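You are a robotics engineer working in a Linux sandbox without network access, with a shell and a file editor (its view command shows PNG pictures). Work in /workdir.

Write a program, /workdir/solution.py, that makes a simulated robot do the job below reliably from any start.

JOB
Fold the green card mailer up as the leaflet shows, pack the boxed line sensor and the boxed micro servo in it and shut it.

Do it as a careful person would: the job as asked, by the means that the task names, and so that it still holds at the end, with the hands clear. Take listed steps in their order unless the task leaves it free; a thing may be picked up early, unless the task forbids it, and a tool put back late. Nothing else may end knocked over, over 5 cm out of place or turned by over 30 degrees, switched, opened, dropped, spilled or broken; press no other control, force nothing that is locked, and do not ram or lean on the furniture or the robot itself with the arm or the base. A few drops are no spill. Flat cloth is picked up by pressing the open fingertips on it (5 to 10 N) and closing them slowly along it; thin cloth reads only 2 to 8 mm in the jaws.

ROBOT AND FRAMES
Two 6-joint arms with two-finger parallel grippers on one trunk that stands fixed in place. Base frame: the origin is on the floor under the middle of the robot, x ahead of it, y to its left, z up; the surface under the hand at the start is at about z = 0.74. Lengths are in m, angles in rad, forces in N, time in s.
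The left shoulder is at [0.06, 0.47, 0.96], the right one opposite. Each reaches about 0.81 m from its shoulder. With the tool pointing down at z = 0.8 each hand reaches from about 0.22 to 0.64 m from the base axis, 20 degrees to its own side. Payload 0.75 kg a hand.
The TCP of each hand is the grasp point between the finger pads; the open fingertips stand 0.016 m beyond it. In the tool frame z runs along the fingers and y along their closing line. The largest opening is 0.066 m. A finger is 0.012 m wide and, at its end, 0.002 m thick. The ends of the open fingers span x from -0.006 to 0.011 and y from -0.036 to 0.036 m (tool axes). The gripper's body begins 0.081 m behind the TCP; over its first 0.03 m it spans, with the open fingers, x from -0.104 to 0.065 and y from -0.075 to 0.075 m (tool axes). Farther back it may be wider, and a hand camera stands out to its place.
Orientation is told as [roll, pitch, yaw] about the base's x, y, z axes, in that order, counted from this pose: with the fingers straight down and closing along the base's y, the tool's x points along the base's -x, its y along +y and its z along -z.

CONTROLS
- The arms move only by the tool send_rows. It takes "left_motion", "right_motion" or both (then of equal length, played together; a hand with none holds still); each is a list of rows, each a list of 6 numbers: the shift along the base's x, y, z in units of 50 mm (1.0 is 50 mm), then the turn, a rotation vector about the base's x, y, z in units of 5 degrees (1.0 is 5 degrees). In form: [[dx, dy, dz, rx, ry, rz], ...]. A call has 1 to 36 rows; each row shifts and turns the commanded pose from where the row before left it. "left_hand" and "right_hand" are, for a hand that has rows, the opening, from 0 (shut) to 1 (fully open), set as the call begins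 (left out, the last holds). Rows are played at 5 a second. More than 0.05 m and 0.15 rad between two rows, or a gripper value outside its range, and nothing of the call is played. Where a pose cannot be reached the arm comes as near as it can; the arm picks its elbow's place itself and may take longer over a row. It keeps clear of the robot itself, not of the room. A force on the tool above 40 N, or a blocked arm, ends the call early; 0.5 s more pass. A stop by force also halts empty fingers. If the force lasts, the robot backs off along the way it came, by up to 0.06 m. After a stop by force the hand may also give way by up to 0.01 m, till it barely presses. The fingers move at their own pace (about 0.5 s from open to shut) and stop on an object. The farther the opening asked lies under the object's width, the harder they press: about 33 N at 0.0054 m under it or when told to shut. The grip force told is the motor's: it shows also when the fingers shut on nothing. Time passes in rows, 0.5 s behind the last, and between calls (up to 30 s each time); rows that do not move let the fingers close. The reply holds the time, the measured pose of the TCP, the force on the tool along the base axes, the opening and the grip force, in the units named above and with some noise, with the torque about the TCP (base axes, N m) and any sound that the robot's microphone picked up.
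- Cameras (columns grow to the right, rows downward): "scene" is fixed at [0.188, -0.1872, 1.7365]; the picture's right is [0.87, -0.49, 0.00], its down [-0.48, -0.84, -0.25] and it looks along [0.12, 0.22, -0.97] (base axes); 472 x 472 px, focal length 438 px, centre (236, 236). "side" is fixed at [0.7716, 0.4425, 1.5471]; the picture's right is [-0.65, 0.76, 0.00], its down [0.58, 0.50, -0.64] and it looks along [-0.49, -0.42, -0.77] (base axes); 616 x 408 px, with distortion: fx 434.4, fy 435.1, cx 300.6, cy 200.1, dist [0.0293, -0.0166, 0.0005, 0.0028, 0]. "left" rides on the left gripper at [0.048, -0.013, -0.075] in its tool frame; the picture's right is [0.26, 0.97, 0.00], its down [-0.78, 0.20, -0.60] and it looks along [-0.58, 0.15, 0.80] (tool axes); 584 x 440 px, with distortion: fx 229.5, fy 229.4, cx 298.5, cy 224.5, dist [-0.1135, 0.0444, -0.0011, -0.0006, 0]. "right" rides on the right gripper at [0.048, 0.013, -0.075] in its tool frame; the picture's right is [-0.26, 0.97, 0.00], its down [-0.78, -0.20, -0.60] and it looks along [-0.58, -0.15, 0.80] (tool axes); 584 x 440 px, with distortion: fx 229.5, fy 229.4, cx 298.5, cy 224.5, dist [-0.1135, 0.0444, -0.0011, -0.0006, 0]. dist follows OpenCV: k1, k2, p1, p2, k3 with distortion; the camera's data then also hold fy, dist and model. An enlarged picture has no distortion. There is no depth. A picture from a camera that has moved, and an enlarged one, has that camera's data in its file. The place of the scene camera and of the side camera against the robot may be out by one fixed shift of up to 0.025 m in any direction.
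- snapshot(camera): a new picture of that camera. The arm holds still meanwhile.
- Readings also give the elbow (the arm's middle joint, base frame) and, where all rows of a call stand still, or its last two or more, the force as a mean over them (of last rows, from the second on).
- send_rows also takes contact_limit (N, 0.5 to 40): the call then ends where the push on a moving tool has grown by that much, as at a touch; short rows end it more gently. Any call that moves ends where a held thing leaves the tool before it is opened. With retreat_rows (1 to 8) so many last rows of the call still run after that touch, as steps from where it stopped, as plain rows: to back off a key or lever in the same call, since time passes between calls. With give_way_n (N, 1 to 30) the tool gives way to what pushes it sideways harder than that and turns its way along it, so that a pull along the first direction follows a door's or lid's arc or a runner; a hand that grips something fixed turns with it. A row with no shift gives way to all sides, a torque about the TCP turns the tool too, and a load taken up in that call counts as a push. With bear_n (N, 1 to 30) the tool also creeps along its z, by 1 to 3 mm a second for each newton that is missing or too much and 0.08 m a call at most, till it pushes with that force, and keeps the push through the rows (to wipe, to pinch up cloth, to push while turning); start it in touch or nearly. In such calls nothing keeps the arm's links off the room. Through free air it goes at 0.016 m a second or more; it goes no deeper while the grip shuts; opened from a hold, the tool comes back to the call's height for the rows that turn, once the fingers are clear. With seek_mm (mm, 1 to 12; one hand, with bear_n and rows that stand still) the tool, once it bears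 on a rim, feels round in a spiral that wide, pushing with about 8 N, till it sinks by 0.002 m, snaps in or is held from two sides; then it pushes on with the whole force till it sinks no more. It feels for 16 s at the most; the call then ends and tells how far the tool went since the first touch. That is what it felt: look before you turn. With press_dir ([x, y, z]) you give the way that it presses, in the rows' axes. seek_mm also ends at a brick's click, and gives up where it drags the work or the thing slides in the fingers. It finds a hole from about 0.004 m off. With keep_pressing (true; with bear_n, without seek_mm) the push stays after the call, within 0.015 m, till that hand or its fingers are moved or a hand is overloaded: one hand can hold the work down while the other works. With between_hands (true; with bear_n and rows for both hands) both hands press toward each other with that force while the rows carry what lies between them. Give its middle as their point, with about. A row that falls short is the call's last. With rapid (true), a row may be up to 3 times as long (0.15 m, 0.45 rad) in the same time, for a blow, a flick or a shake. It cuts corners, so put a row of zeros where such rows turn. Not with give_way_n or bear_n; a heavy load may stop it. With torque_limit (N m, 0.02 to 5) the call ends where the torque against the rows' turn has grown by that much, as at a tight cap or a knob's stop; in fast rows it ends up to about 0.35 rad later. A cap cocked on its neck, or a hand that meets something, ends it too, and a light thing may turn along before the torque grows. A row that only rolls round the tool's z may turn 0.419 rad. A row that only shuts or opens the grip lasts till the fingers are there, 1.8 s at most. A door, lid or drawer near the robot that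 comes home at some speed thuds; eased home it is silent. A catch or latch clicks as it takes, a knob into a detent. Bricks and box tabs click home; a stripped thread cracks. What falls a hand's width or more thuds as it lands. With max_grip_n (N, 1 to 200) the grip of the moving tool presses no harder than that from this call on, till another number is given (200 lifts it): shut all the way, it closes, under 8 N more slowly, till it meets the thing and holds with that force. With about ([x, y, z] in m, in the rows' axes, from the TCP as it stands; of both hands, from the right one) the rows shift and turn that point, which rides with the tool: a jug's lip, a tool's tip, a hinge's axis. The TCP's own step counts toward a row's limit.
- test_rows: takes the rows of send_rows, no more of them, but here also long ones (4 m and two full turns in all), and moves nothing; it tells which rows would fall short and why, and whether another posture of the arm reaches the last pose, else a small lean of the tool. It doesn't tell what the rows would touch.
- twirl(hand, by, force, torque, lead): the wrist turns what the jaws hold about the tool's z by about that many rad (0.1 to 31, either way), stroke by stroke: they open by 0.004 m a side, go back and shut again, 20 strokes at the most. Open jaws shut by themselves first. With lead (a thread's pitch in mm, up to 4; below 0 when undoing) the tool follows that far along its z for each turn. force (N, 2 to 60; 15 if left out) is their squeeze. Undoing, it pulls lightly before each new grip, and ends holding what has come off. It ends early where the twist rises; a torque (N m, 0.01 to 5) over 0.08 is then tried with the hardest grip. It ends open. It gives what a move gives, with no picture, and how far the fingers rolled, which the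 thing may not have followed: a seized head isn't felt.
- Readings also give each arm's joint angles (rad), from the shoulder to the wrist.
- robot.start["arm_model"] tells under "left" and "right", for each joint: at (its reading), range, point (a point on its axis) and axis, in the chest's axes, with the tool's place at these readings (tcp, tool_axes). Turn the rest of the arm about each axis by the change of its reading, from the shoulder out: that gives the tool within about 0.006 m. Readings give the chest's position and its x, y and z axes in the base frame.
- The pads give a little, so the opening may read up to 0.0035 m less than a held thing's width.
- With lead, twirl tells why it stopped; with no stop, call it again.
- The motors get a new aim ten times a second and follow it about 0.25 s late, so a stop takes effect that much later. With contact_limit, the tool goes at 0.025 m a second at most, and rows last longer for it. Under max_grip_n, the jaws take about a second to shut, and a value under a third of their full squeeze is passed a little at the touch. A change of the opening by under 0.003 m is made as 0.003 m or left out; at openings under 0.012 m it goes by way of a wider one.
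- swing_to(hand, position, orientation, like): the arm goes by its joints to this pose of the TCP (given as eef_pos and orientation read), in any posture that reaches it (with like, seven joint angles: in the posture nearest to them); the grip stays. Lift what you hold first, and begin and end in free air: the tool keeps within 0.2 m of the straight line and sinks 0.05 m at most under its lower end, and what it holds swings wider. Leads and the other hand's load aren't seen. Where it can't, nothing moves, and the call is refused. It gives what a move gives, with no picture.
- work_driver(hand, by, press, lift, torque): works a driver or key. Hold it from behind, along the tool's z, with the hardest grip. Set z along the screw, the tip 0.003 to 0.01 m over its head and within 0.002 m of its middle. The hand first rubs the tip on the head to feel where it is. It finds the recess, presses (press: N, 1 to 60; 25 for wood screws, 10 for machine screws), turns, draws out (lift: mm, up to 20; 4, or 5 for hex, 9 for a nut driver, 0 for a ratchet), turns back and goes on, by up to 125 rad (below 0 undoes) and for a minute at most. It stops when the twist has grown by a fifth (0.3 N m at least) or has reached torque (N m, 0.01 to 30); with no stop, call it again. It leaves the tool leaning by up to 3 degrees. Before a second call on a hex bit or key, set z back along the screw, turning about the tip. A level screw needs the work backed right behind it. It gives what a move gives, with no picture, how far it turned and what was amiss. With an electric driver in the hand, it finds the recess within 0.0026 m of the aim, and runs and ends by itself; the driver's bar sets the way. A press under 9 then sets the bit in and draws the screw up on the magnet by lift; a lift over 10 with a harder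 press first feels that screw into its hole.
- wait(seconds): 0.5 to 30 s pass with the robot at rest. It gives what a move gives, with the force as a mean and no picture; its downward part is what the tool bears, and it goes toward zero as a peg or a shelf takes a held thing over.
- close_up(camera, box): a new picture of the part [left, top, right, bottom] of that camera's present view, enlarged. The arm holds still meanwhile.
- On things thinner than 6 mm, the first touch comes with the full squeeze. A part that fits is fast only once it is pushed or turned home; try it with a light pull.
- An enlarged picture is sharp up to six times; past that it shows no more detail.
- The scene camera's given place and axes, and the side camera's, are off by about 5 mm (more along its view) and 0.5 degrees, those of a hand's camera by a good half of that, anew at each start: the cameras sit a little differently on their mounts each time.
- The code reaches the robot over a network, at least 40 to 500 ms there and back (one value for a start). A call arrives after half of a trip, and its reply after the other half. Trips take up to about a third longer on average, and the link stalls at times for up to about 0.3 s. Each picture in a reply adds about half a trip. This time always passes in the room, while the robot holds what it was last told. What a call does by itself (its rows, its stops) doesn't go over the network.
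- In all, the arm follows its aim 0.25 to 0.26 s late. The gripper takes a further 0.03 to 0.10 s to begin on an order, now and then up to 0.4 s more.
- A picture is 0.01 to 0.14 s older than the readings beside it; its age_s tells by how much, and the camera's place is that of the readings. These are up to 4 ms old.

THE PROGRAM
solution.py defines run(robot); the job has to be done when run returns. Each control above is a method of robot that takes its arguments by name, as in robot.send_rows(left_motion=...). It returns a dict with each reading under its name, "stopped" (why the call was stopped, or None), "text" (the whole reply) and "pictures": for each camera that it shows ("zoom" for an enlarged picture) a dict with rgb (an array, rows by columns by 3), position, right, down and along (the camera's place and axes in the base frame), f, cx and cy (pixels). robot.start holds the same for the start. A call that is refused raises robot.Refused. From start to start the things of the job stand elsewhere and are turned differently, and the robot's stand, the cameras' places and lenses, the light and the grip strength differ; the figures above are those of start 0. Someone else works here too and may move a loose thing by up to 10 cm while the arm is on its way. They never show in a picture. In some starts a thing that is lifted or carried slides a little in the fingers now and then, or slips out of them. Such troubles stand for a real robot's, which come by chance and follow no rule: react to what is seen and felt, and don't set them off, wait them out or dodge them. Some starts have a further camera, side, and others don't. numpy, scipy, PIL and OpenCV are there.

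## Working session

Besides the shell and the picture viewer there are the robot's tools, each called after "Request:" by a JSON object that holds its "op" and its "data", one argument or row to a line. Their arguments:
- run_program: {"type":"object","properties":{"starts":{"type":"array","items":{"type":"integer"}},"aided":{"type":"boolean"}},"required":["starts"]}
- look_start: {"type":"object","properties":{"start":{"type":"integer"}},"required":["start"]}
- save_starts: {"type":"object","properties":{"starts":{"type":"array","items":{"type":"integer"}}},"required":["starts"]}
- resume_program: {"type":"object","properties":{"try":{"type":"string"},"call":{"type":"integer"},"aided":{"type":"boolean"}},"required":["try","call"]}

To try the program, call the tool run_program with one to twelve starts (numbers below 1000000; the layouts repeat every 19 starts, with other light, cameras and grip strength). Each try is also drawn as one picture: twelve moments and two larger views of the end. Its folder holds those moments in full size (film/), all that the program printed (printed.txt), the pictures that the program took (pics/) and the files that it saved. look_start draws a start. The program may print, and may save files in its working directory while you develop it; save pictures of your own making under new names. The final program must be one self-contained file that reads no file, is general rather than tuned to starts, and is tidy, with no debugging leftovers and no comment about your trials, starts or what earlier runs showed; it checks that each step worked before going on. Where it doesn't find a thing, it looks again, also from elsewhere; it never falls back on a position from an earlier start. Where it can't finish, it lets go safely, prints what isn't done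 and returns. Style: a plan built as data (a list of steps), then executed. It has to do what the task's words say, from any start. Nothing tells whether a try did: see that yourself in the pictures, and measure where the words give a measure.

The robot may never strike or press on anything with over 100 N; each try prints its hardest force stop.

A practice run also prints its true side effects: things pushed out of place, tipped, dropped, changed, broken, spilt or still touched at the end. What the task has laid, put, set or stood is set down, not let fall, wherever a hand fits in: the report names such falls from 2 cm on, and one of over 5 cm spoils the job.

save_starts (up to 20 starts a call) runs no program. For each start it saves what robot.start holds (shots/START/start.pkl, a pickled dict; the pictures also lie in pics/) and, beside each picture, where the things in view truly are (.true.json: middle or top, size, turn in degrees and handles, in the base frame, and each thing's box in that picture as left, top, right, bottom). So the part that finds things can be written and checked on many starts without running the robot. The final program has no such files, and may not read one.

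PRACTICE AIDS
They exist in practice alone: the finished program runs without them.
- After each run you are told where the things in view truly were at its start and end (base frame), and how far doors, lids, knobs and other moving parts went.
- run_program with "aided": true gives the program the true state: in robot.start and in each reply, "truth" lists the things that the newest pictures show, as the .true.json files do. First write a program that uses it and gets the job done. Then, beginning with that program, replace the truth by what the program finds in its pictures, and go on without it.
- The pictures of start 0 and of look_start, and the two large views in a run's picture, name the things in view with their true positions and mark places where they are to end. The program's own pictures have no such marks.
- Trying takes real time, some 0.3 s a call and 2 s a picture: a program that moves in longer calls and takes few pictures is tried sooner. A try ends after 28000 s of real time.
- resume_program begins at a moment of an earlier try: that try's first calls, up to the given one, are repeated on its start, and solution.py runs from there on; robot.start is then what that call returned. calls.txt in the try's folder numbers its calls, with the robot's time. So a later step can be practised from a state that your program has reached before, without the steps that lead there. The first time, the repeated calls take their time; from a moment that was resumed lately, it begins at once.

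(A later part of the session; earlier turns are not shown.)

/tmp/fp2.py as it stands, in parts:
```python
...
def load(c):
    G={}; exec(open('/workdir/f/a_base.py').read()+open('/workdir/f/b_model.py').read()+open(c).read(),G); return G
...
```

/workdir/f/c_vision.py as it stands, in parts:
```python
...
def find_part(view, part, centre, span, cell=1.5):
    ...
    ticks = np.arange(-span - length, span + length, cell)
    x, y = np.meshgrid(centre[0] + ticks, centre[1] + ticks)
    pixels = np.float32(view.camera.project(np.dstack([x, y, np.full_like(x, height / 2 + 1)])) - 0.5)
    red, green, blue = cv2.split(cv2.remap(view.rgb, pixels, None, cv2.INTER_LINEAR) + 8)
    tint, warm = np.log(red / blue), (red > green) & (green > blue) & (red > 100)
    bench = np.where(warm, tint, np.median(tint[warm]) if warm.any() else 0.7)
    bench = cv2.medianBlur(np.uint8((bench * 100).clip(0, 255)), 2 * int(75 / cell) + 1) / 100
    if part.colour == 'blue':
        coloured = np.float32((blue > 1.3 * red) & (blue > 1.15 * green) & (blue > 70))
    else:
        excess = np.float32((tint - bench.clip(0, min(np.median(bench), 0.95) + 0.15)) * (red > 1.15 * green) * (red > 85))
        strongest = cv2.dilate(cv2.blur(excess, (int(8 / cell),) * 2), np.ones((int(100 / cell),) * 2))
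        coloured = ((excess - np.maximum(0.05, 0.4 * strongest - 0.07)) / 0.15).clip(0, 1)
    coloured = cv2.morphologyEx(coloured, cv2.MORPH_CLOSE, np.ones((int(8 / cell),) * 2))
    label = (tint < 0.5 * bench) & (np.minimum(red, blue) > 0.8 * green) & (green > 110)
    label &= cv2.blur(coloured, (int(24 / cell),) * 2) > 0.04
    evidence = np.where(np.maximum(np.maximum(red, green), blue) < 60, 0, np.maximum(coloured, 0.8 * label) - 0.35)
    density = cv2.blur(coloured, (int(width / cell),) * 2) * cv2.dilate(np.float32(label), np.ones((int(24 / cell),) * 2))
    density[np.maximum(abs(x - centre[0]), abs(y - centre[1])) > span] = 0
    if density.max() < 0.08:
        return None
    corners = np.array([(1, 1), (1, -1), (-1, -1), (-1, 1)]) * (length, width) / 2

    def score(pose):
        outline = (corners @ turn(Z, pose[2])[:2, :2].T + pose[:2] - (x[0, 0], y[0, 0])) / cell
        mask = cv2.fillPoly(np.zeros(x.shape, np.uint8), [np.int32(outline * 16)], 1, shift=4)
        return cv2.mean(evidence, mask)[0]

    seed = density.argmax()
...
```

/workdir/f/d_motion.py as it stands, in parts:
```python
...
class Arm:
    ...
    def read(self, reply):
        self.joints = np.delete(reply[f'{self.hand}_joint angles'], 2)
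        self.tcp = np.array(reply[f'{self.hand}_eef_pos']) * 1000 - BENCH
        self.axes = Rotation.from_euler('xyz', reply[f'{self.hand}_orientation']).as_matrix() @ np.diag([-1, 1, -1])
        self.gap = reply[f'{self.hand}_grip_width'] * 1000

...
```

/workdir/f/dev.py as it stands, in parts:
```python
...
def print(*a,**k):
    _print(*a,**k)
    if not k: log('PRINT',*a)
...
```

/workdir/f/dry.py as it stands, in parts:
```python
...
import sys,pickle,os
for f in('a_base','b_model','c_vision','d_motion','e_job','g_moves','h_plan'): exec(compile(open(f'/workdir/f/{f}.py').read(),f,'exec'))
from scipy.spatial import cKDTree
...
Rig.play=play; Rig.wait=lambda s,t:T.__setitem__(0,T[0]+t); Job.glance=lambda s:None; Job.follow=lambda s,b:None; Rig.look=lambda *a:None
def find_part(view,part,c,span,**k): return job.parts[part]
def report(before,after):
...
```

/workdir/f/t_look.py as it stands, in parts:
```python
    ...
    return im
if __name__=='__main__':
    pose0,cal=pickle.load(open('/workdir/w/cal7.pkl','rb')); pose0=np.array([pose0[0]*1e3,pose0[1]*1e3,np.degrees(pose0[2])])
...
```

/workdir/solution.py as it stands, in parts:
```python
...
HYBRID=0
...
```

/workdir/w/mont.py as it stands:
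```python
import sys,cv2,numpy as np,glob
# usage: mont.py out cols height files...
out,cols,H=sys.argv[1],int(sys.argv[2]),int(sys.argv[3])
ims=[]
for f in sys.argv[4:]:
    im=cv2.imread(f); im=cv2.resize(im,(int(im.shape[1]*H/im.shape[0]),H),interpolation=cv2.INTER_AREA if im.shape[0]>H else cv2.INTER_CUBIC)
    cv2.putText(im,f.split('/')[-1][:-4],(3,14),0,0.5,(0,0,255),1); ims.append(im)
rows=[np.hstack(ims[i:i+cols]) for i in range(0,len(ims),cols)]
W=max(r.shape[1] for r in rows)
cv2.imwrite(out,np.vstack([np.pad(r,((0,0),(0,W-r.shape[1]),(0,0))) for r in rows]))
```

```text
truly, at the start (base frame, m): green card mailer middle [0.298, -0.06, 0.741], turned -86.0 degrees; boxed line sensor middle [0.387, -0.323, 0.748], turned -68.0 degrees; green card mailer inside top [0.302, -0.06, 0.743], turned -86.0 degrees; boxed micro servo middle [0.341, 0.273, 0.748], turned -60.0 degrees; green card mailer right back ear middle [0.387, -0.168, 0.741], turned to 0.0 degrees (shut 90.0, open 0.0); green card mailer right lid wing middle [0.47, -0.153, 0.741], turned to 0.0 degrees (shut 90.0, open 0.0); green card mailer right wall top middle [0.307, -0.215, 0.741], turned to 0.0 degrees (shut 90.0, open 0.0); green card mailer right outer wall middle [0.305, -0.183, 0.741], turned to -0.0 degrees (shut 90.0, open 0.0); green card mailer right inner wall middle [0.309, -0.248, 0.741], turned to 0.0 degrees (shut 90.0, open 0.0); green card mailer back wall middle [0.381, -0.055, 0.741], turned to -0.0 degrees (shut 90.0, open 0.0); green card mailer lid middle [0.463, -0.049, 0.741], turned to -0.0 degrees (shut 90.0, open 0.0); green card mailer left back ear middle [0.373, 0.059, 0.741], turned to 0.0 degrees (shut 90.0, open 0.0); green card mailer left wall top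 middle [0.288, 0.096, 0.741], turned to 0.0 degrees (shut 90.0, open 0.0); green card mailer left outer wall middle [0.29, 0.063, 0.741], turned to -0.0 degrees (shut 90.0, open 0.0); green card mailer right front ear middle [0.223, -0.178, 0.741], turned to -0.0 degrees (shut 90.0, open 0.0); green card mailer left inner wall middle [0.286, 0.128, 0.741], turned to 0.0 degrees (shut 90.0, open 0.0)
truly, at the end (base frame, m): green card mailer middle [0.372, -0.281, 0.848], turned -7.0 degrees; boxed line sensor middle [0.352, -0.297, 0.828], turned 100.0 degrees; green card mailer inside top [0.37, -0.277, 0.849], turned -7.0 degrees; boxed micro servo middle [0.329, -0.295, 0.796], turned -80.0 degrees; green card mailer right lid wing middle [0.314, -0.271, 0.975], turned to 123.3 degrees (shut 90.0, open 0.0); green card mailer right wall top middle [0.377, -0.302, 0.953], turned to 93.2 degrees (shut 90.0, open 0.0); green card mailer right inner wall middle [0.398, -0.294, 0.934], turned to 86.1 degrees (shut 90.0, open 0.0); green card mailer right outer wall middle [0.402, -0.295, 0.94], turned to 89.5 degrees (shut 90.0, open 0.0); green card mailer right back ear middle [0.395, -0.264, 0.943], turned to 89.4 degrees (shut 90.0, open 0.0); green card mailer right front ear middle [0.406, -0.325, 0.931], turned to 89.4 degrees (shut 90.0, open 0.0); green card mailer lid middle [0.273, -0.248, 0.921], turned to -2.2 degrees (shut 90.0, open 0.0); green card mailer back wall middle [0.339, -0.234, 0.875], turned to 86.9 degrees (shut 90.0, open 0.0); green card mailer front wall middle [0.358, -0.342, 0.853], turned to 86.9 degrees (shut 90.0, open 0.0); green card mailer tuck flap middle [0.216, -0.276, 0.958], turned to 41.1 degrees (shut 90.0, open 0.0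); green card mailer left lid wing middle [0.228, -0.264, 0.852], turned to 93.2 degrees (shut 90.0, open 0.0); green card mailer left wall top middle [0.272, -0.289, 0.807], turned to 81.6 degrees (shut 90.0, open 0.0)
truly, parts that move: green card mailer right back ear turns from 90 (shut) to 0 (open) degrees: 0 at the start, -64 to 153.5 on the way, 89.4 at the end; green card mailer right lid wing turns from 90 (shut) to 0 (open) degrees: 0 at the start, -0.4 to 162 on the way, 123.3 at the end; green card mailer right wall top turns from 90 (shut) to 0 (open) degrees: 0 at the start, -1.1 to 99.1 on the way, 93.2 at the end; green card mailer right outer wall turns from 90 (shut) to 0 (open) degrees: -0 at the start, -0.9 to 90.5 on the way, 89.5 at the end; green card mailer right inner wall turns from 90 (shut) to 0 (open) degrees: 0 at the start, 0 to 109.2 on the way, 86.1 at the end; green card mailer back wall turns from 90 (shut) to 0 (open) degrees: -0 at the start, -0.1 to 158 on the way, 86.9 at the end; green card mailer lid turns from 90 (shut) to 0 (open) degrees: -0 at the start, -4.6 to 4.6 on the way, -2.2 at the end; green card mailer left back ear turns from 90 (shut) to 0 (open) degrees: 0 at the start, -62.9 to 152.3 on the way, 89.5 at the end
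Stopping: the mailer cannot be made out in the pictures.
Not done: crease the tuck flap; shut the lid
t 867.6 {'square the mailer up': 2, 'raise a wing': 2}

start 14: the program ran to its end; ended at 879 s after 434 calls; force stops 0; side effects: none; picture: runs/047_start14/film.png
truly, at the start (base frame, m): green card mailer middle [0.285, 0.021, 0.741], turned -91.0 degrees; boxed line sensor middle [0.362, -0.32, 0.748], turned -74.0 degrees; green card mailer inside top [0.289, 0.021, 0.743], turned -91.0 degrees; boxed micro servo middle [0.339, 0.281, 0.748], turned -103.0 degrees; green card mailer right back ear middle [0.364, -0.094, 0.741], turned to 0.0 degrees (shut 90.0, open 0.0); green card mailer right lid wing middle [0.448, -0.086, 0.741], turned to 0.0 degrees (shut 90.0, open 0.0); green card mailer right wall top middle [0.281, -0.135, 0.741], turned to 0.0 degrees (shut 90.0, open 0.0); green card mailer right inner wall middle [0.28, -0.167, 0.741], turned to 0.0 degrees (shut 90.0, open 0.0); green card mailer right outer wall middle [0.282, -0.102, 0.741], turned to -0.0 degrees (shut 90.0, open 0.0); green card mailer left back ear middle [0.369, 0.133, 0.741], turned to 0.0 degrees (shut 90.0, open 0.0); green card mailer left lid wing middle [0.453, 0.121, 0.741], turned to 0.0 degrees (shut 90.0, open 0.0); green card mailer left inner wall middle [0.289, 0.209, 0.741], turned to 0.0 degrees (shut 90.0, open 0.0); green card mailer back wall middle [0.368, 0.019, 0.741], turned to -0.0 degrees (shut 90.0, open 0.0); green card mailer left wall top middle [0.288, 0.177, 0.741], turned to 0.0 degrees (shut 90.0, open 0.0); green card mailer lid middle [0.45, 0.017, 0.741], turned to -0.0 degrees (shut 90.0, open 0.0); green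 card mailer left outer wall middle [0.287, 0.144, 0.741], turned to -0.0 degrees (shut 90.0, open 0.0)
truly, at the end (base frame, m): green card mailer middle [0.39, -0.001, 0.741], turned -92.0 degrees; boxed line sensor middle [0.362, -0.32, 0.748], turned -74.0 degrees; green card mailer inside top [0.394, -0.002, 0.743], turned -92.0 degrees; boxed micro servo middle [0.398, 0.041, 0.751], turned -180.0 degrees; green card mailer right lid wing middle [0.438, -0.107, 0.853], turned to 0.3 degrees (shut 90.0, open 0.0); green card mailer left lid wing middle [0.445, 0.1, 0.853], turned to -4.2 degrees (shut 90.0, open 0.0); green card mailer right wall top middle [0.387, -0.092, 0.801], turned to 80.2 degrees (shut 90.0, open 0.0); green card mailer left wall top middle [0.392, 0.089, 0.801], turned to 81.3 degrees (shut 90.0, open 0.0); green card mailer right front ear middle [0.355, -0.091, 0.771], turned to 89.5 degrees (shut 90.0, open 0.0); green card mailer right outer wall middle [0.387, -0.095, 0.771], turned to 89.6 degrees (shut 90.0, open 0.0); green card mailer left front ear middle [0.36, 0.09, 0.771], turned to 89.5 degrees (shut 90.0, open 0.0); green card mailer right inner wall middle [0.387, -0.088, 0.773], turned to 99.0 degrees (shut 90.0, open 0.0); green card mailer left outer wall middle [0.392, 0.092, 0.771], turned to 89.6 degrees (shut 90.0, open 0.0); green card mailer right back ear middle [0.417, -0.092, 0.769], turned to 89.5 degrees (shut 90.0, open 0.0); green card mailer left inner wall middle [0.392, 0.085, 0.773], turned to 97.9 degrees (shut 90.0, open 0.0); green card mailer left back ear middle [0.422, 0.088, 0.769], turned to 89.5 degrees (shut 90.0, open 0.0)
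truly, parts that move: green card mailer right back ear turns from 90 (shut) to 0 (open) degrees: 0 at the start, -63.7 to 155.4 on the way, 89.5 at the end; green card mailer right lid wing turns from 90 (shut) to 0 (open) degrees: 0 at the start, 0 to 1.5 on the way, 0.3 at the end; green card mailer right wall top turns from 90 (shut) to 0 (open) degrees: 0 at the start, -1 to 99.1 on the way, 80.2 at the end; green card mailer right inner wall turns from 90 (shut) to 0 (open) degrees: 0 at the start, 0 to 108.6 on the way, 99 at the end; green card mailer right outer wall turns from 90 (shut) to 0 (open) degrees: -0 at the start, -1.1 to 90.5 on the way, 89.6 at the end; green card mailer left back ear turns from 90 (shut) to 0 (open) degrees: 0 at the start, -62.4 to 153.4 on the way, 89.5 at the end; green card mailer left lid wing turns from 90 (shut) to 0 (open) degrees: 0 at the start, -21.3 to 104.5 on the way, -4.2 at the end; green card mailer left inner wall turns from 90 (shut) to 0 (open) degrees: 0 at the start, 0 to 108.5 on the way, 97.9 at the end
Setback while trying to set the boxed micro servo aside: the boxed micro servo is not between the fingers
Setback while trying to pack the boxed micro servo: the boxed micro servo is no longer there
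Setback while trying to pack the boxed micro servo: the boxed micro servo is no longer there
Setback while trying to pack the boxed micro servo: the boxed micro servo is no longer there
Setback while trying to pack the boxed micro servo: the boxed micro servo is no longer there
Stopping: could not pack the boxed micro servo.
Not done: pack the boxed micro servo; pack the boxed line sensor; turn the left wing in; turn the right wing in; crease the tuck flap; shut the lid
t 879.3 {'set the boxed micro servo aside': 2, 'square the mailer up': 6, 'pack the boxed micro servo': 5}

start 16: the program ran to its end; ended at 843 s after 378 calls; force stops 0; side effects: post box right roll is still touched; post box right dust is still touched; picture: runs/047_start16/film.png
truly, at the start (base frame, m): green card mailer middle [0.327, 0.015, 0.741], turned -103.0 degrees; boxed line sensor middle [0.391, -0.329, 0.748], turned -123.0 degrees; green card mailer inside top [0.331, 0.014, 0.743], turned -103.0 degrees; boxed micro servo middle [0.396, 0.341, 0.748], turned -74.0 degrees; green card mailer left inner wall middle [0.371, 0.198, 0.741], turned to 0.0 degrees (shut 90.0, open 0.0); green card mailer left wall top middle [0.363, 0.167, 0.741], turned to 0.0 degrees (shut 90.0, open 0.0); green card mailer left outer wall middle [0.356, 0.135, 0.741], turned to -0.0 degrees (shut 90.0, open 0.0); green card mailer left front ear middle [0.274, 0.145, 0.741], turned to -0.0 degrees (shut 90.0, open 0.0); green card mailer left back ear middle [0.434, 0.107, 0.741], turned to 0.0 degrees (shut 90.0, open 0.0); green card mailer right outer wall middle [0.299, -0.104, 0.741], turned to -0.0 degrees (shut 90.0, open 0.0); green card mailer right back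 ear middle [0.381, -0.114, 0.741], turned to 0.0 degrees (shut 90.0, open 0.0); green card mailer right wall top middle [0.291, -0.136, 0.741], turned to 0.0 degrees (shut 90.0, open 0.0); green card mailer right inner wall middle [0.284, -0.168, 0.741], turned to 0.0 degrees (shut 90.0, open 0.0); green card mailer right front ear middle [0.221, -0.076, 0.741], turned to -0.0 degrees (shut 90.0, open 0.0); green card mailer right lid wing middle [0.465, -0.124, 0.741], turned to 0.0 degrees (shut 90.0, open 0.0); green card mailer back wall middle [0.409, -0.004, 0.741], turned to -0.0 degrees (shut 90.0, open 0.0)
truly, at the end (base frame, m): green card mailer middle [0.376, -0.279, 0.845], turned -7.0 degrees; boxed line sensor middle [0.356, -0.295, 0.825], turned 101.0 degrees; green card mailer inside top [0.374, -0.275, 0.847], turned -7.0 degrees; boxed micro servo middle [0.335, -0.299, 0.791], turned -79.0 degrees; green card mailer right lid wing middle [0.316, -0.274, 0.971], turned to 126.4 degrees (shut 90.0, open 0.0); green card mailer right wall top middle [0.38, -0.301, 0.951], turned to 92.9 degrees (shut 90.0, open 0.0); green card mailer right inner wall middle [0.401, -0.293, 0.932], turned to 86.4 degrees (shut 90.0, open 0.0); green card mailer right outer wall middle [0.405, -0.293, 0.938], turned to 89.5 degrees (shut 90.0, open 0.0); green card mailer right back ear middle [0.398, -0.263, 0.941], turned to 89.4 degrees (shut 90.0, open 0.0); green card mailer right front ear middle [0.409, -0.324, 0.928], turned to 89.4 degrees (shut 90.0, open 0.0); green card mailer lid middle [0.275, -0.252, 0.917], turned to -2.4 degrees (shut 90.0, open 0.0); green card mailer back wall middle [0.342, -0.234, 0.873], turned to 88.1 degrees (shut 90.0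, open 0.0); green card mailer tuck flap middle [0.218, -0.282, 0.954], turned to 36.8 degrees (shut 90.0, open 0.0); green card mailer front wall middle [0.363, -0.34, 0.849], turned to 86.2 degrees (shut 90.0, open 0.0); green card mailer left lid wing middle [0.232, -0.267, 0.847], turned to 91.8 degrees (shut 90.0, open 0.0); green card mailer left wall top middle [0.277, -0.288, 0.803], turned to 81.7 degrees (shut 90.0, open 0.0)
truly, parts that move: green card mailer left inner wall turns from 90 (shut) to 0 (open) degrees: 0 at the start, 0 to 110.1 on the way, 97.6 at the end; green card mailer left wall top turns from 90 (shut) to 0 (open) degrees: 0 at the start, -0.2 to 98.9 on the way, 81.7 at the end; green card mailer left outer wall turns from 90 (shut) to 0 (open) degrees: -0 at the start, -0 to 90.5 on the way, 89.6 at the end; green card mailer left front ear turns from 90 (shut) to 0 (open) degrees: -0 at the start, -50.6 to 153.6 on the way, 89.4 at the end; green card mailer left back ear turns from 90 (shut) to 0 (open) degrees: 0 at the start, -61.9 to 154 on the way, 89.5 at the end; green card mailer right outer wall turns from 90 (shut) to 0 (open) degrees: -0 at the start, -1.5 to 90.6 on the way, 89.5 at the end; green card mailer right back ear turns from 90 (shut) to 0 (open) degrees: 0 at the start, -63.6 to 156.3 on the way, 89.4 at the end; green card mailer right wall top turns from 90 (shut) to 0 (open) degrees: 0 at the start, -1.1 to 99 on the way, 92.9 at the end
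Stopping: the mailer cannot be made out in the pictures.
Not done: crease the tuck flap; shut the lid
t 842.7 {'square the mailer up': 2}

start 17: the program ran to its end; ended at 832 s after 444 calls; force stops 0; side effects: none; picture: runs/047_start17/film.png
truly, at the start (base frame, m): green card mailer middle [0.357, 0.042, 0.741], turned -119.0 degrees; boxed line sensor middle [0.459, -0.289, 0.748], turned -67.0 degrees; green card mailer inside top [0.361, 0.04, 0.743], turned -119.0 degrees; boxed micro servo middle [0.404, 0.387, 0.748], turned -97.0 degrees; green card mailer right back ear middle [0.375, -0.097, 0.741], turned to 0.0 degrees (shut 90.0, open 0.0); green card mailer right lid wing middle [0.453, -0.129, 0.741], turned to 0.0 degrees (shut 90.0, open 0.0); green card mailer right wall top middle [0.282, -0.095, 0.741], turned to 0.0 degrees (shut 90.0, open 0.0); green card mailer right outer wall middle [0.298, -0.066, 0.741], turned to -0.0 degrees (shut 90.0, open 0.0); green card mailer right inner wall middle [0.267, -0.123, 0.741], turned to 0.0 degrees (shut 90.0, open 0.0); green card mailer back wall middle [0.431, 0.002, 0.741], turned to -0.0 degrees (shut 90.0, open 0.0); green card mailer lid middle [0.502, -0.038, 0.741], turned to -0.0 degrees (shut 90.0, open 0.0); green card mailer left inner wall middle [0.448, 0.207, 0.741], turned to 0.0 degrees (shut 90.0, open 0.0); green card mailer tuck flap middle [0.571, -0.075, 0.741], turned to -0.0 degrees (shut 90.0, open 0.0); green card mailer left wall top middle [0.432, 0.179, 0.741], turned to 0.0 degrees (shut 90.0, open 0.0); green card mailer right front ear middle [0.231, -0.018, 0.741], turned to -0.0 degrees (shut 90.0, open 0.0); green card mailer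 left outer wall middle [0.416, 0.15, 0.741], turned to -0.0 degrees (shut 90.0, open 0.0)
truly, at the end (base frame, m): green card mailer middle [0.393, -0.003, 0.741], turned -91.0 degrees; boxed line sensor middle [0.4, -0.379, 0.748], turned -66.0 degrees; green card mailer inside top [0.397, -0.003, 0.743], turned -91.0 degrees; boxed micro servo middle [0.397, 0.041, 0.751], turned -180.0 degrees; green card mailer right lid wing middle [0.444, -0.108, 0.853], turned to 1.2 degrees (shut 90.0, open 0.0); green card mailer left lid wing middle [0.45, 0.099, 0.853], turned to -4.8 degrees (shut 90.0, open 0.0); green card mailer right wall top middle [0.392, -0.093, 0.801], turned to 80.7 degrees (shut 90.0, open 0.0); green card mailer left wall top middle [0.395, 0.087, 0.801], turned to 81.5 degrees (shut 90.0, open 0.0); green card mailer right front ear middle [0.359, -0.093, 0.771], turned to 89.5 degrees (shut 90.0, open 0.0); green card mailer left front ear middle [0.362, 0.087, 0.771], turned to 89.5 degrees (shut 90.0, open 0.0); green card mailer right outer wall middle [0.392, -0.097, 0.771], turned to 89.6 degrees (shut 90.0, open 0.0); green card mailer left outer wall middle [0.395, 0.09, 0.771], turned to 89.6 degrees (shut 90.0, open 0.0); green card mailer right inner wall middle [0.392, -0.09, 0.773], turned to 98.5 degrees (shut 90.0, open 0.0); green card mailer left inner wall middle [0.395, 0.083, 0.773], turned to 97.7 degrees (shut 90.0, open 0.0); green card mailer right back ear middle [0.422, -0.094, 0.77], turned to 89.5 degrees (shut 90.0, open 0.0); green card mailer left back ear middle [0.425, 0.086, 0.77], turned to 89.5 degrees (shut 90.0, open 0.0)
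truly, parts that move: green card mailer right back ear turns from 90 (shut) to 0 (open) degrees: 0 at the start, -65.8 to 153.8 on the way, 89.5 at the end; green card mailer right lid wing turns from 90 (shut) to 0 (open) degrees: 0 at the start, 0 to 1.8 on the way, 1.2 at the end; green card mailer right wall top turns from 90 (shut) to 0 (open) degrees: 0 at the start, -1 to 99.1 on the way, 80.7 at the end; green card mailer right outer wall turns from 90 (shut) to 0 (open) degrees: -0 at the start, -0.4 to 91 on the way, 89.6 at the end; green card mailer right inner wall turns from 90 (shut) to 0 (open) degrees: 0 at the start, 0 to 109.9 on the way, 98.5 at the end; green card mailer back wall turns from 90 (shut) to 0 (open) degrees: -0 at the start, -0 to 158.5 on the way, 90.3 at the end; green card mailer lid turns from 90 (shut) to 0 (open) degrees: -0 at the start, -4 to 10.2 on the way, 0.6 at the end; green card mailer left inner wall turns from 90 (shut) to 0 (open) degrees: 0 at the start, 0 to 109.7 on the way, 97.7 at the end
Setback while trying to pack the boxed micro servo: the boxed micro servo is no longer there
Setback while trying to pack the boxed micro servo: the boxed micro servo is no longer there
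Setback while trying to pack the boxed micro servo: the boxed micro servo is no longer there
Setback while trying to pack the boxed micro servo: the boxed micro servo is no longer there
Stopping: could not pack the boxed micro servo.
Not done: pack the boxed micro servo; pack the boxed line sensor; turn the left wing in; turn the right wing in; crease the tuck flap; shut the lid
t 832.2 {'square the mailer up': 8, 'pack the boxed micro servo': 5}

start 18: the program ran to its end; ended at 731 s after 388 calls; force stops 0; side effects: none; picture: runs/047_start18/film.png
truly, at the start (base frame, m): green card mailer middle [0.335, -0.023, 0.741], turned -109.0 degrees; boxed line sensor middle [0.439, -0.288, 0.748], turned -99.0 degrees; green card mailer inside top [0.339, -0.024, 0.743], turned -109.0 degrees; boxed micro servo middle [0.456, 0.344, 0.748], turned -112.0 degrees; green card mailer right back ear middle [0.377, -0.157, 0.741], turned to 0.0 degrees (shut 90.0, open 0.0); green card mailer left inner wall middle [0.395, 0.156, 0.741], turned to 0.0 degrees (shut 90.0, open 0.0); green card mailer right lid wing middle [0.459, -0.174, 0.741], turned to 0.0 degrees (shut 90.0, open 0.0); green card mailer right outer wall middle [0.296, -0.139, 0.741], turned to -0.0 degrees (shut 90.0, open 0.0); green card mailer right wall top middle [0.285, -0.17, 0.741], turned to 0.0 degrees (shut 90.0, open 0.0); green card mailer left wall top middle [0.385, 0.125, 0.741], turned to 0.0 degrees (shut 90.0, open 0.0); green card mailer right inner wall middle [0.275, -0.201, 0.741], turned to 0.0 degrees (shut 90.0, open 0.0); green card mailer back wall middle [0.414, -0.049, 0.741], turned to -0.0 degrees (shut 90.0, open 0.0); green card mailer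 left outer wall middle [0.374, 0.094, 0.741], turned to -0.0 degrees (shut 90.0, open 0.0); green card mailer lid middle [0.492, -0.075, 0.741], turned to -0.0 degrees (shut 90.0, open 0.0); green card mailer left front ear middle [0.293, 0.111, 0.741], turned to -0.0 degrees (shut 90.0, open 0.0); green card mailer left back ear middle [0.449, 0.059, 0.741], turned to 0.0 degrees (shut 90.0, open 0.0)
truly, at the end (base frame, m): green card mailer middle [0.419, -0.099, 0.741], turned -107.0 degrees; boxed line sensor middle [0.399, -0.378, 0.748], turned -99.0 degrees; green card mailer inside top [0.423, -0.1, 0.743], turned -107.0 degrees; boxed micro servo middle [0.441, -0.061, 0.751], turned 164.0 degrees; green card mailer right lid wing middle [0.425, -0.209, 0.851], turned to -1.3 degrees (shut 90.0, open 0.0); green card mailer right wall top middle [0.393, -0.185, 0.801], turned to 82.5 degrees (shut 90.0, open 0.0); green card mailer tuck flap middle [0.434, -0.104, 0.926], turned to 1.1 degrees (shut 90.0, open 0.0); green card mailer right outer wall middle [0.392, -0.188, 0.771], turned to 89.6 degrees (shut 90.0, open 0.0); green card mailer right inner wall middle [0.394, -0.182, 0.772], turned to 96.7 degrees (shut 90.0, open 0.0); green card mailer right back ear middle [0.421, -0.194, 0.769], turned to 89.5 degrees (shut 90.0, open 0.0); green card mailer lid middle [0.456, -0.111, 0.851], turned to 15.8 degrees (shut 90.0, open 0.0); green card mailer front wall middle [0.366, -0.083, 0.771], turned to 86.4 degrees (shut 90.0, open 0.0); green card mailer back wall middle [0.471, -0.115, 0.771], turned to 90.8 degrees (shut 90.0, open 0.0); green card mailer left lid wing middle [0.488, -0.012, 0.852], turned to -5.5 degrees (shut 90.0, open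 0.0); green card mailer left wall top middle [0.446, -0.013, 0.801], turned to 81.0 degrees (shut 90.0, open 0.0); green card mailer left inner wall middle [0.445, -0.017, 0.773], turned to 98.3 degrees (shut 90.0, open 0.0)
truly, parts that move: green card mailer right back ear turns from 90 (shut) to 0 (open) degrees: 0 at the start, -66.4 to 151.4 on the way, 89.5 at the end; green card mailer left inner wall turns from 90 (shut) to 0 (open) degrees: 0 at the start, 0 to 109.9 on the way, 98.3 at the end; green card mailer right lid wing turns from 90 (shut) to 0 (open) degrees: 0 at the start, -2.9 to 1.6 on the way, -1.3 at the end; green card mailer right outer wall turns from 90 (shut) to 0 (open) degrees: -0 at the start, -0.3 to 90.5 on the way, 89.6 at the end; green card mailer right wall top turns from 90 (shut) to 0 (open) degrees: 0 at the start, -1 to 99.1 on the way, 82.5 at the end; green card mailer left wall top turns from 90 (shut) to 0 (open) degrees: 0 at the start, -0.2 to 99 on the way, 81 at the end; green card mailer right inner wall turns from 90 (shut) to 0 (open) degrees: 0 at the start, 0 to 106.9 on the way, 96.7 at the end; green card mailer back wall turns from 90 (shut) to 0 (open) degrees: -0 at the start, -0.1 to 158.6 on the way, 90.8 at the end
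Setback while trying to pack the boxed micro servo: the boxed micro servo is no longer there
Setback while trying to pack the boxed micro servo: the boxed micro servo is no longer there
Setback while trying to pack the boxed micro servo: the left hand cannot reach that far
Stopping: the mailer cannot be made out in the pictures.
Not done: pack the boxed micro servo; pack the boxed line sensor; turn the left wing in; turn the right wing in; crease the tuck flap; shut the lid
t 731.4 {'square the mailer up': 4, 'pack the boxed micro servo': 4}
```

```bash
cd /workdir
cd runs; for s in 4 10; do echo == $s; awk '/STEP crease the tuck/{c++} c==1' 047_start$s/log.txt | head -13 | sed -E 's/stopped in row ([0-9]+) \((.)[a-z]* hand\): the held.*/HELD\1\2/; s/ F8[0-9] B[0-9]+//' | cut -c1-150; done
```

```text
== 4
STEP crease the tuck flap 0
  813 crease_tuck:1361 l[58 10 259]e[-1 -0 1]F[-5 4 -2]g60 r[-1 -100 109]e[-1 -0 -1]F[-3 -3 1]g0 M[395 13 -2] 
  815 hold_ledge:1343 l[58 0 234]e[-0 0 2]F[-1 1 1]g60 r[-1 -90 78]e[-1 0 0]F[-3 -3 1]g0 M[395 13 -2] 
  816 hold_ledge:1345 r[-0 -91 67]e[-0 -1 -1]F[-2 -2 3]g0 M[395 13 -2] 
  819 hold_ledge:1346 r[1 -87 63]e[1 3 1]F[-5 -6 20]g0 M[396 15 -2] Rt94 Ri86 
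  820 crease_tuck:1363 l[74 -0 177]e[-0 0 1]F[1 -1 2]g60 M[396 15 -2] Rt94 Ri86 
  824 crease_tuck:1364 l[61 -3 170]e[-6 -3 -4]F[1 -5 -0]g8 M[402 16 -5] tk30 Rt94 Ri86 HELD8l
  829 crease_tuck:1365 l[55 -3 168]e[-7 -2 2]F[-2 3 2]g8 M[404 17 -5] lid3 tk76 Rt94 Ri86 HELD6l
  832 crease_tuck:1366 l[63 2 175]e[-4 2 1]F[-4 5 1]g6 M[404 17 -5] tk36 Rt94 Ri86 
  833 crease_tuck:1367 l[32 -0 223]e[-5 0 0]F[1 -3 -0]g24 M[404 17 -5] tk36 Rt94 Ri86 
  836 crease_tuck:1368 l[-22 152 246]e[-2 2 6]F[2 -3 1]g24 r[3 -129 112]e[3 1 -3]F[3 1 -3]g0 M[400 -46 -6]/16 tk36 Rt93 Ri86 
  840 to_lookout:752 l[-78 295 215]e[-2 1 5]F[2 -2 -0]g66 r[-46 -322 208]e[2 3 -2]F[3 2 -2]g66 M[370 -285 83]/57 lid-3 tk36 Rt93 Ri86 Rw128 
  848 to_lookout:752 l[-79 296 215]e[-3 2 5]F[1 -1 -0]g66 r[-46 -322 207]e[2 2 -3]F[2 2 -1]g66 M[369 -286 83]/57 lid-3 tk36 Rt93 Ri86 Rw128 
== 10
STEP crease the tuck flap 0
  774 crease_tuck:1361 r[66 -11 258]e[4 -1 -0]F[-4 -5 -1]g59 l[1 100 110]e[1 -0 -0]F[-4 3 1]g0 M[392 -3 -1] 
  775 hold_ledge:1343 r[64 2 234]e[2 2 1]F[0 0 2]g59 l[3 88 80]e[3 -2 2]F[-3 3 1]g0 M[392 -3 -1] 
  777 hold_ledge:1345 l[-0 90 66]e[-0 -0 -2]F[-3 2 1]g0 M[392 -3 -1] 
  779 hold_ledge:1346 l[0 88 64]e[0 -2 2]F[-4 4 19]g0 M[392 -3 -1] Lt88 Li93 
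  780 crease_tuck:1363 r[72 1 177]e[-2 1 1]F[0 0 1]g59 M[392 -3 -1] Lt89 Li92 
  783 crease_tuck:1364 r[64 3 173]e[-4 3 -0]F[-3 -2 2]g8 M[394 -4 0]/1 lid-3 tk32 Lt90 Li91 
  787 crease_tuck:1365 r[60 2 168]e[-2 2 2]F[-3 -4 1]g7 M[396 -4 1] tk80 Lt94 Li86 HELD8r
  789 crease_tuck:1366 r[66 0 175]e[-1 0 1]F[-3 -6 -2]g6 M[396 -5 1] lid-4 tk37 Lt94 Li86 
  790 crease_tuck:1367 r[39 -0 225]e[2 -0 2]F[0 2 -2]g24 M[396 -5 1] tk36 Lt94 Li86 
  793 crease_tuck:1368 r[-18 -150 248]e[2 -0 8]F[2 4 1]g24 l[3 128 115]e[3 -2 0]F[4 -2 -1]g0 M[399 58 1]/17 tk36 Lt93 Li86 
  797 to_lookout:752 l[-58 305 211]e[3 -5 1]F[3 -3 -1]g66 r[-55 -309 219]e[2 1 9]F[3 3 0]g66 M[369 278 -83]/57 tk36 Lt93 Li86 Lw127 
  804 to_lookout:752 l[-59 305 211]e[2 -5 1]F[2 -2 -2]g66 r[-56 -309 219]e[1 1 9]F[2 2 -0]g66 M[368 278 -84]/57 tk36 Lt93 Li86 Lw126 
```

```bash
cd /workdir/runs/047_start4; ls film | tr '\n' ' '; ls pics/*.png | tail -12 | tr '\n' ' '; f=$(ls pics/*.png | tail -9 | head -3); python3 /workdir/w/mont.py /tmp/m.png 3 330 $f
```

```text
00_0s.png 01_45s.png 02_69s.png 03_106s.png 04_143s.png 05_212s.png 06_264s.png 07_380s.png 08_478s.png 09_668s.png 10_784s.png 11_873s.png pics/416_zoom.png pics/417_zoom.png pics/419_zoom.png pics/434_zoom.png pics/435_zoom.png pics/436_zoom.png pics/438_zoom.png pics/439_zoom.png pics/440_zoom.png pics/442_zoom.png pics/443_zoom.png pics/444_zoom.png 
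```

View /tmp/m.png

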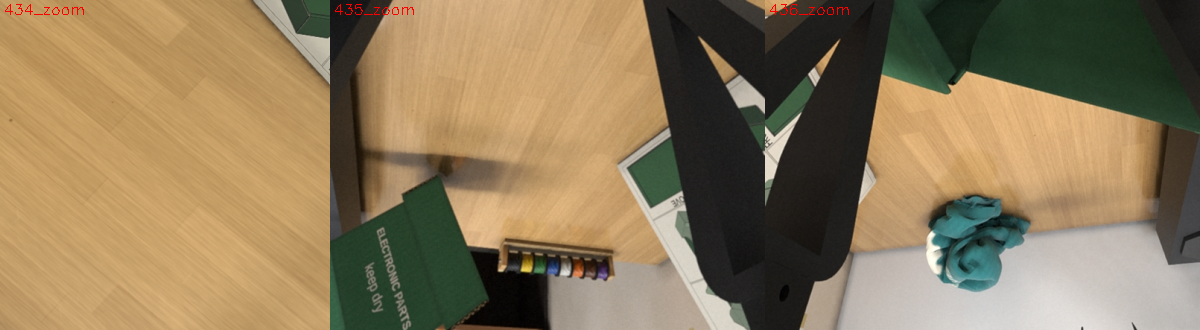

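```bash
cd /workdir/runs/047_start4; python3 /workdir/w/mont.py /tmp/m.png 2 440 film/11_873s.png pics/440_zoom.png; cd ..; for s in 0 1; do echo == $s; awk '/STEP crease the tuck/{c++} c==1' 047_start$s/log.txt | grep -v "to_look\|packed\|:136[1-7]\|:134[35]" | sed -E 's/stopped in row ([0-9]+) \((.)[a-z]* hand\): the held.*/HELD\1\2/; s/ F8[0-9] / /; s/ [LR](o|fe|be|i)[-0-9]+//g; s/\| dpose\[[^]]*\]//' | cut -c1-135; done
```

```text
== 0
STEP crease the tuck flap 0
  871 hold_ledge:1346 r[0 -86 64]e[0 4 2]F[-4 -4 18]g0 M[383 8 2] B90 Rt90 
  873 hold_ledge:1349 r[1 -86 80]e[1 4 0]F[2 1 -2]g0 M[382 7 2] B90 Rt89 
  877 hold_ledge:1346 r[1 -85 62]e[1 5 0]F[1 3 14]g0 M[382 7 2] B90 Rt89 
  878 hold_ledge:1349 r[-0 -88 80]e[-0 2 -0]F[1 1 -2]g0 M[382 3 2] B90 Rt89 
  882 hold_ledge:1346 r[-0 -88 62]e[-0 2 -0]F[-0 0 15]g0 M[382 3 2] B90 Rt92 
  898 crease_tuck:1368 l[-19 146 240]e[1 -4 0]F[3 -3 -0]g24 r[5 -128 119]e[5 2 4]F[3 2 -1]g0 M[386 3 0] B87 tk41 Rt94 
901.5 SURVEY [394.9 -2.0 -0.9] q0.86 B96 lid-11 tk41 Lt61 Lw94 Rt52 Rw93  Lt:81/61 Rt:94/52 Li:98/128 Ri:86/134
STEP shut the lid 0
  907 shut_lid:1393 r[48 -11 254]e[3 -1 -1]F[-5 -4 -2]g61 l[-0 99 108]e[-0 -1 -2]F[-4 3 -0]g0 M[386 3 0] B87 tk41 
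  913 hold_ledge:1346 l[-1 85 63]e[-1 -5 1]F[1 -4 16]g0 M[386 4 0] B87 tk41 Lt86 
  915 hold_ledge:1349 l[-3 90 78]e[-3 -0 -2]F[0 0 -3]g0 M[385 9 0] B87 tk41 Lt87 
  919 hold_ledge:1346 l[-2 88 61]e[-2 -2 -1]F[-6 5 21]g0 M[385 9 0] B87 tk41 Lt94 
  922 shut_lid:1395 r[52 1 164]e[2 1 8]F[-1 -1 8]g61 M[385 9 0] B87 lid7 tk100 Lt94 
  923 shut_lid:1396 r[38 1 157]e[3 1 10]F[3 2 8]g40 M[385 9 0] B87 lid10 tk116 Lt94 
  926 shut_lid:1397 r[-23 3 78]e[-1 3 3]F[-0 2 5]g39 M[385 9 0] B88 lid69 tk126 Lt94 Lw97 
  928 shut_lid:1399 r[-24 3 71]e[-2 3 4]F[-2 -0 7]g39 M[385 9 0] B88 lid74 tk126 Lt95 Lw97 
  930 shut_lid:1400 r[-34 -1 80]e[4 -1 3]F[1 0 2]g39 M[385 9 0] B88 lid73 tk111 Lt95 Lw101 
  932 shut_lid:1401 r[-39 -1 71]e[8 -1 7]F[2 0 10]g41 M[385 9 0] B88 lid84 tk94 Lt95 Lw122 
  945 shut_lid:1402 M[385 8 0] B88 lid85 tk94 Lt95 Lw126 
  947 shut_lid:1403 r[-48 -38 131]e[2 2 1]F[3 3 -1]g40 M[385 8 0] B91 lid80 tk97 Lt95 Lw112 
  950 shut_lid:1404 l[4 132 115]e[4 2 -0]F[4 -2 -1]g0 M[385 10 0] B91 lid77 tk98 Lt95 
953.7 SURVEY [387.7 4.8 -0.9] q0.91 B92 lid76 tk116 Lt59 Lw82 Rt51 Rw80  Lt:95/59 Rt:93/51 Lw:93/82 Rw:95/80 Li:85/130 Ri:86/135
STEP turn the left wing in 1
  959 set_wing:1314 l[112 214 122]e[2 4 -3]F[-4 1 1]g60 r[-27 -1 98]e[-3 -4 -2]F[-3 -4 0]g0 M[385 10 0] B91 lid77 tk98 
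  961 set_wing:1316 l[129 168 107]e[-1 3 -5]F[-4 1 2]g60 r[3 18 61]e[5 14 33]F[-8 -9 22]g0 M[410 26 0] B91 lid92 tk88 
  964 set_wing:1317 l[119 118 109]e[1 -0 0]F[4 -1 -0]g60 r[13 24 64]e[-0 0 0]F[-1 -0 3]g10 M[414 29 2] B84 lid98 tk81 stopped in row 7 
PRINT Setback while trying to turn the left wing in: stopped in row 7 (right hand): the force on the tool passed its limit at 40 N (the
  965 withdraw:906 l[125 120 116]e[7 2 7]F[-3 1 1]g66 r[13 24 67]e[0 0 3]F[4 6 2]g30 M[415 20 2] B85 lid98 tk81 
  969 withdraw:907 l[56 199 176]e[7 3 6]F[4 0 -2]g66 r[14 -209 167]e[-2 -4 -3]F[3 3 -0]g30 M[413 16 2] B85 lid98 tk81 
972.7 SURVEY [415.2 10.0 1.6] q0.94 B85 lid89 tk83 Lt60 Lw60 Rt51 Rw76  Lt:93/60 Rt:93/51 Lw:93/60 Li:86/129 Rw:95/76 Ri:86/134
PRINT t 972.7 {'square the mailer up': 3, 'raise a wing': 2, 'turn the left wing in': 2}
== 1
STEP crease the tuck flap 0
  795 hold_ledge:1346 r[0 -88 63]e[0 2 1]F[-4 -4 20]g0 M[378 1 2] B89 Rt85 
  809 crease_tuck:1368 l[-19 147 244]e[1 -3 4]F[2 -4 -1]g24 r[5 -129 115]e[5 2 0]F[3 2 -2]g0 M[383 4 -1] B88 tk39 Rt87 
812.9 SURVEY [385.7 4.6 -1.2] q0.88 B91 lid-5 tk40 Lt63 Lw87 Rt52 Rw93  Lt:81/63 Rt:87/52 Li:98/127 Ri:92/134
STEP shut the lid 0
  818 shut_lid:1393 l[45 8 258]e[-0 -2 3]F[-4 5 -2]g61 r[1 -100 110]e[1 0 -0]F[-2 -2 1]g0 M[383 4 -1] B88 tk39 
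  823 hold_ledge:1346 r[1 -88 63]e[1 2 1]F[-0 -1 19]g0 M[383 4 -1] B88 tk39 
  826 shut_lid:1395 l[52 0 163]e[2 -0 7]F[-2 2 8]g61 M[383 4 -1] B88 lid11 tk99 
  827 shut_lid:1396 l[36 -3 154]e[1 -3 8]F[3 -2 4]g40 M[383 4 -1] B88 lid11 tk113 
  830 shut_lid:1397 l[-27 -4 76]e[-5 -4 1]F[-2 -0 4]g40 M[383 4 -1] B91 lid68 tk116 Rt90 
  831 shut_lid:1399 l[-27 -4 69]e[-5 -4 2]F[-3 2 8]g40 M[383 4 -1] B91 lid74 tk115 Rt90 
  833 shut_lid:1400 l[-36 1 78]e[2 1 1]F[1 -1 -0]g39 M[383 4 -1] B91 lid75 tk99 Rt90 
  834 shut_lid:1401 l[-46 3 62]e[1 3 -1]F[1 -1 5]g39 M[383 4 -1] B91 lid91 tk88 Rt90 
  847 shut_lid:1402 M[383 4 -1] B91 lid91 tk88 Rt90 
  849 shut_lid:1403 l[-48 39 130]e[2 -1 0]F[3 -4 -2]g39 M[384 4 -1] B91 lid91 tk88 Rt90 
  852 shut_lid:1404 r[-1 -131 116]e[-1 -1 1]F[3 2 -2]g0 M[383 4 -1] B91 lid91 tk88 Rt90 
855.5 SURVEY [385.2 4.4 -1.6] q0.87 B92 lid84 tk89 Lt63 Lw80 Rt53 Rw86  Lt:82/63 Rt:90/53 Li:98/127 Lw:89/80 Ri:90/133 Rw:93/86
STEP turn the left wing in 1
  860 set_wing:1314 l[108 207 125]e[-2 -3 0]F[-5 0 0]g59 r[-28 11 100]e[-4 0 0]F[-3 -4 0]g0 M[383 4 -1] B91 lid91 tk88 
  862 set_wing:1316 l[127 162 113]e[-3 -3 1]F[-4 1 0]g59 r[-2 25 59]e[0 14 31]F[-7 -10 23]g0 M[393 16 -1] B90 lid92 tk87 
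  864 set_wing:1317 l[123 134 109]e[0 -0 1]F[3 -0 -1]g59 r[6 26 60]e[-1 0 0]F[0 -1 -0]g0 M[395 17 -1] B84 lid99 tk80 stopped in row 5 (
PRINT Setback while trying to turn the left wing in: stopped in row 5 (right hand): the force on the tool passed its limit at 40 N (the
  865 withdraw:906 l[127 135 110]e[3 1 1]F[-2 1 -1]g66 r[5 26 61]e[-1 -0 1]F[4 7 0]g8 M[395 15 -1] B84 lid99 tk80 
  868 withdraw:907 l[53 200 173]e[4 3 3]F[4 -0 -0]g66 r[10 -207 171]e[-3 -3 1]F[2 2 -0]g8 M[395 14 -1] B84 lid99 tk80 
872.1 SURVEY [397.3 15.4 -1.1] q0.87 B85 lid91 tk87 Lt63 Lw62 Rt54 Rw75  Lt:82/63 Rt:90/54 Li:98/127 Lw:89/62 Ri:90/132 Rw:93/75
PRINT t 872.1 {'square the mailer up': 3, 'turn the left wing in': 2, 'turn the right wing in': 2}
```

View /tmp/m.png

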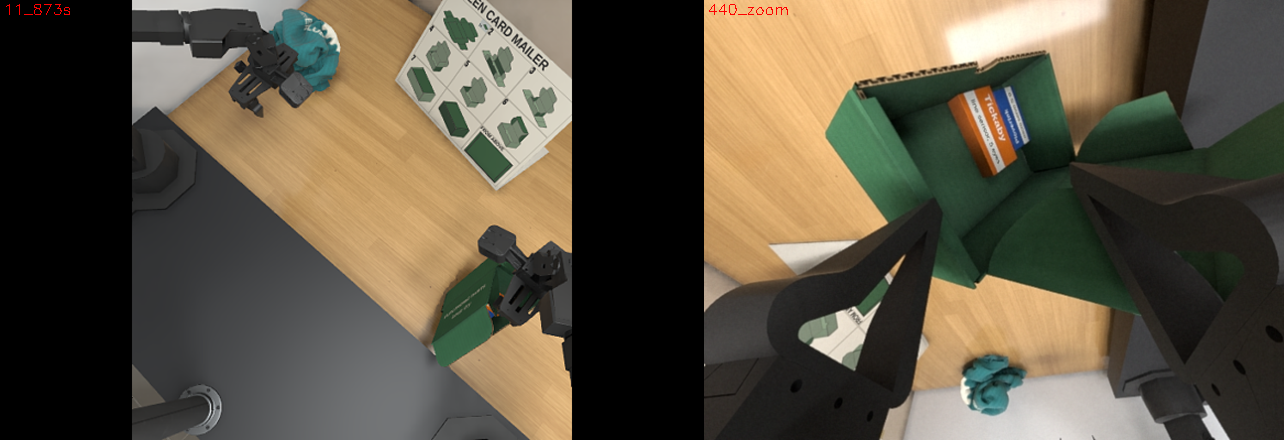

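```bash
cd /workdir
cat > /tmp/cc.py <<'E'
import sys,glob,pickle,numpy as np,cv2
src=''.join(open(f'/workdir/f/{n}.py').read() for n in('a_base','b_model','c_vision'))
src=src.replace("    if density.max() < 0.08:\n","    DBG.update(locals())\n    if density.max() < 0.08:\n")
G={'DBG':{}}; exec(src,G)
def views(d): return [G['View'](G['Camera'](*c),cv2.imdecode(p,1)) for c,p in d['views']]
def rel(t,k):
    p=t['pose']; v=t['parts'].get(k)
    return None if v is None or p is None else G['turn'](G['Z'],-p[2])@(*(v[:2]-p[:2]),0)
if __name__=='__main__':
  rows=[]
  for s in(3,14):
    for f in sorted(glob.glob(f'/workdir/runs/047_start{s}/survey_*.pkl')):
        d=pickle.load(open(f,'rb')); r=rel(d['true'],'boxed micro servo')
        if r is not None and abs(r[1])<70: break
    row=[]
    for v in views(d):
        r=G['find_part'](v,G['SERVO'],d['pose'],75); D=G['DBG']; print(s,r,D['density'].max().round(2))
        g=lambda a:cv2.cvtColor(np.uint8(np.clip(a,0,1)*255),cv2.COLOR_GRAY2BGR)
        row+=[np.dstack([D['blue'],D['green'],D['red']]).clip(0,255).astype('uint8'),g(D['coloured']*.5+D['label'])]
    rows.append(np.hstack(row))
  cv2.imwrite('/tmp/m.png',np.vstack(rows))
E
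python3 /tmp/cc.py
```

```text
3 [396.42768147  36.84397229   0.        ] 0.71
3 [399.42768147   9.34397229  12.        ] 0.58
3 [398.42768147  42.84397229  18.        ] 0.98
14 [406.33808497  43.03331276   0.        ] 0.68
14 [407.83808497  24.53331276  12.        ] 0.58
14 [406.83808497  42.53331276  -1.5       ] 1.0
```

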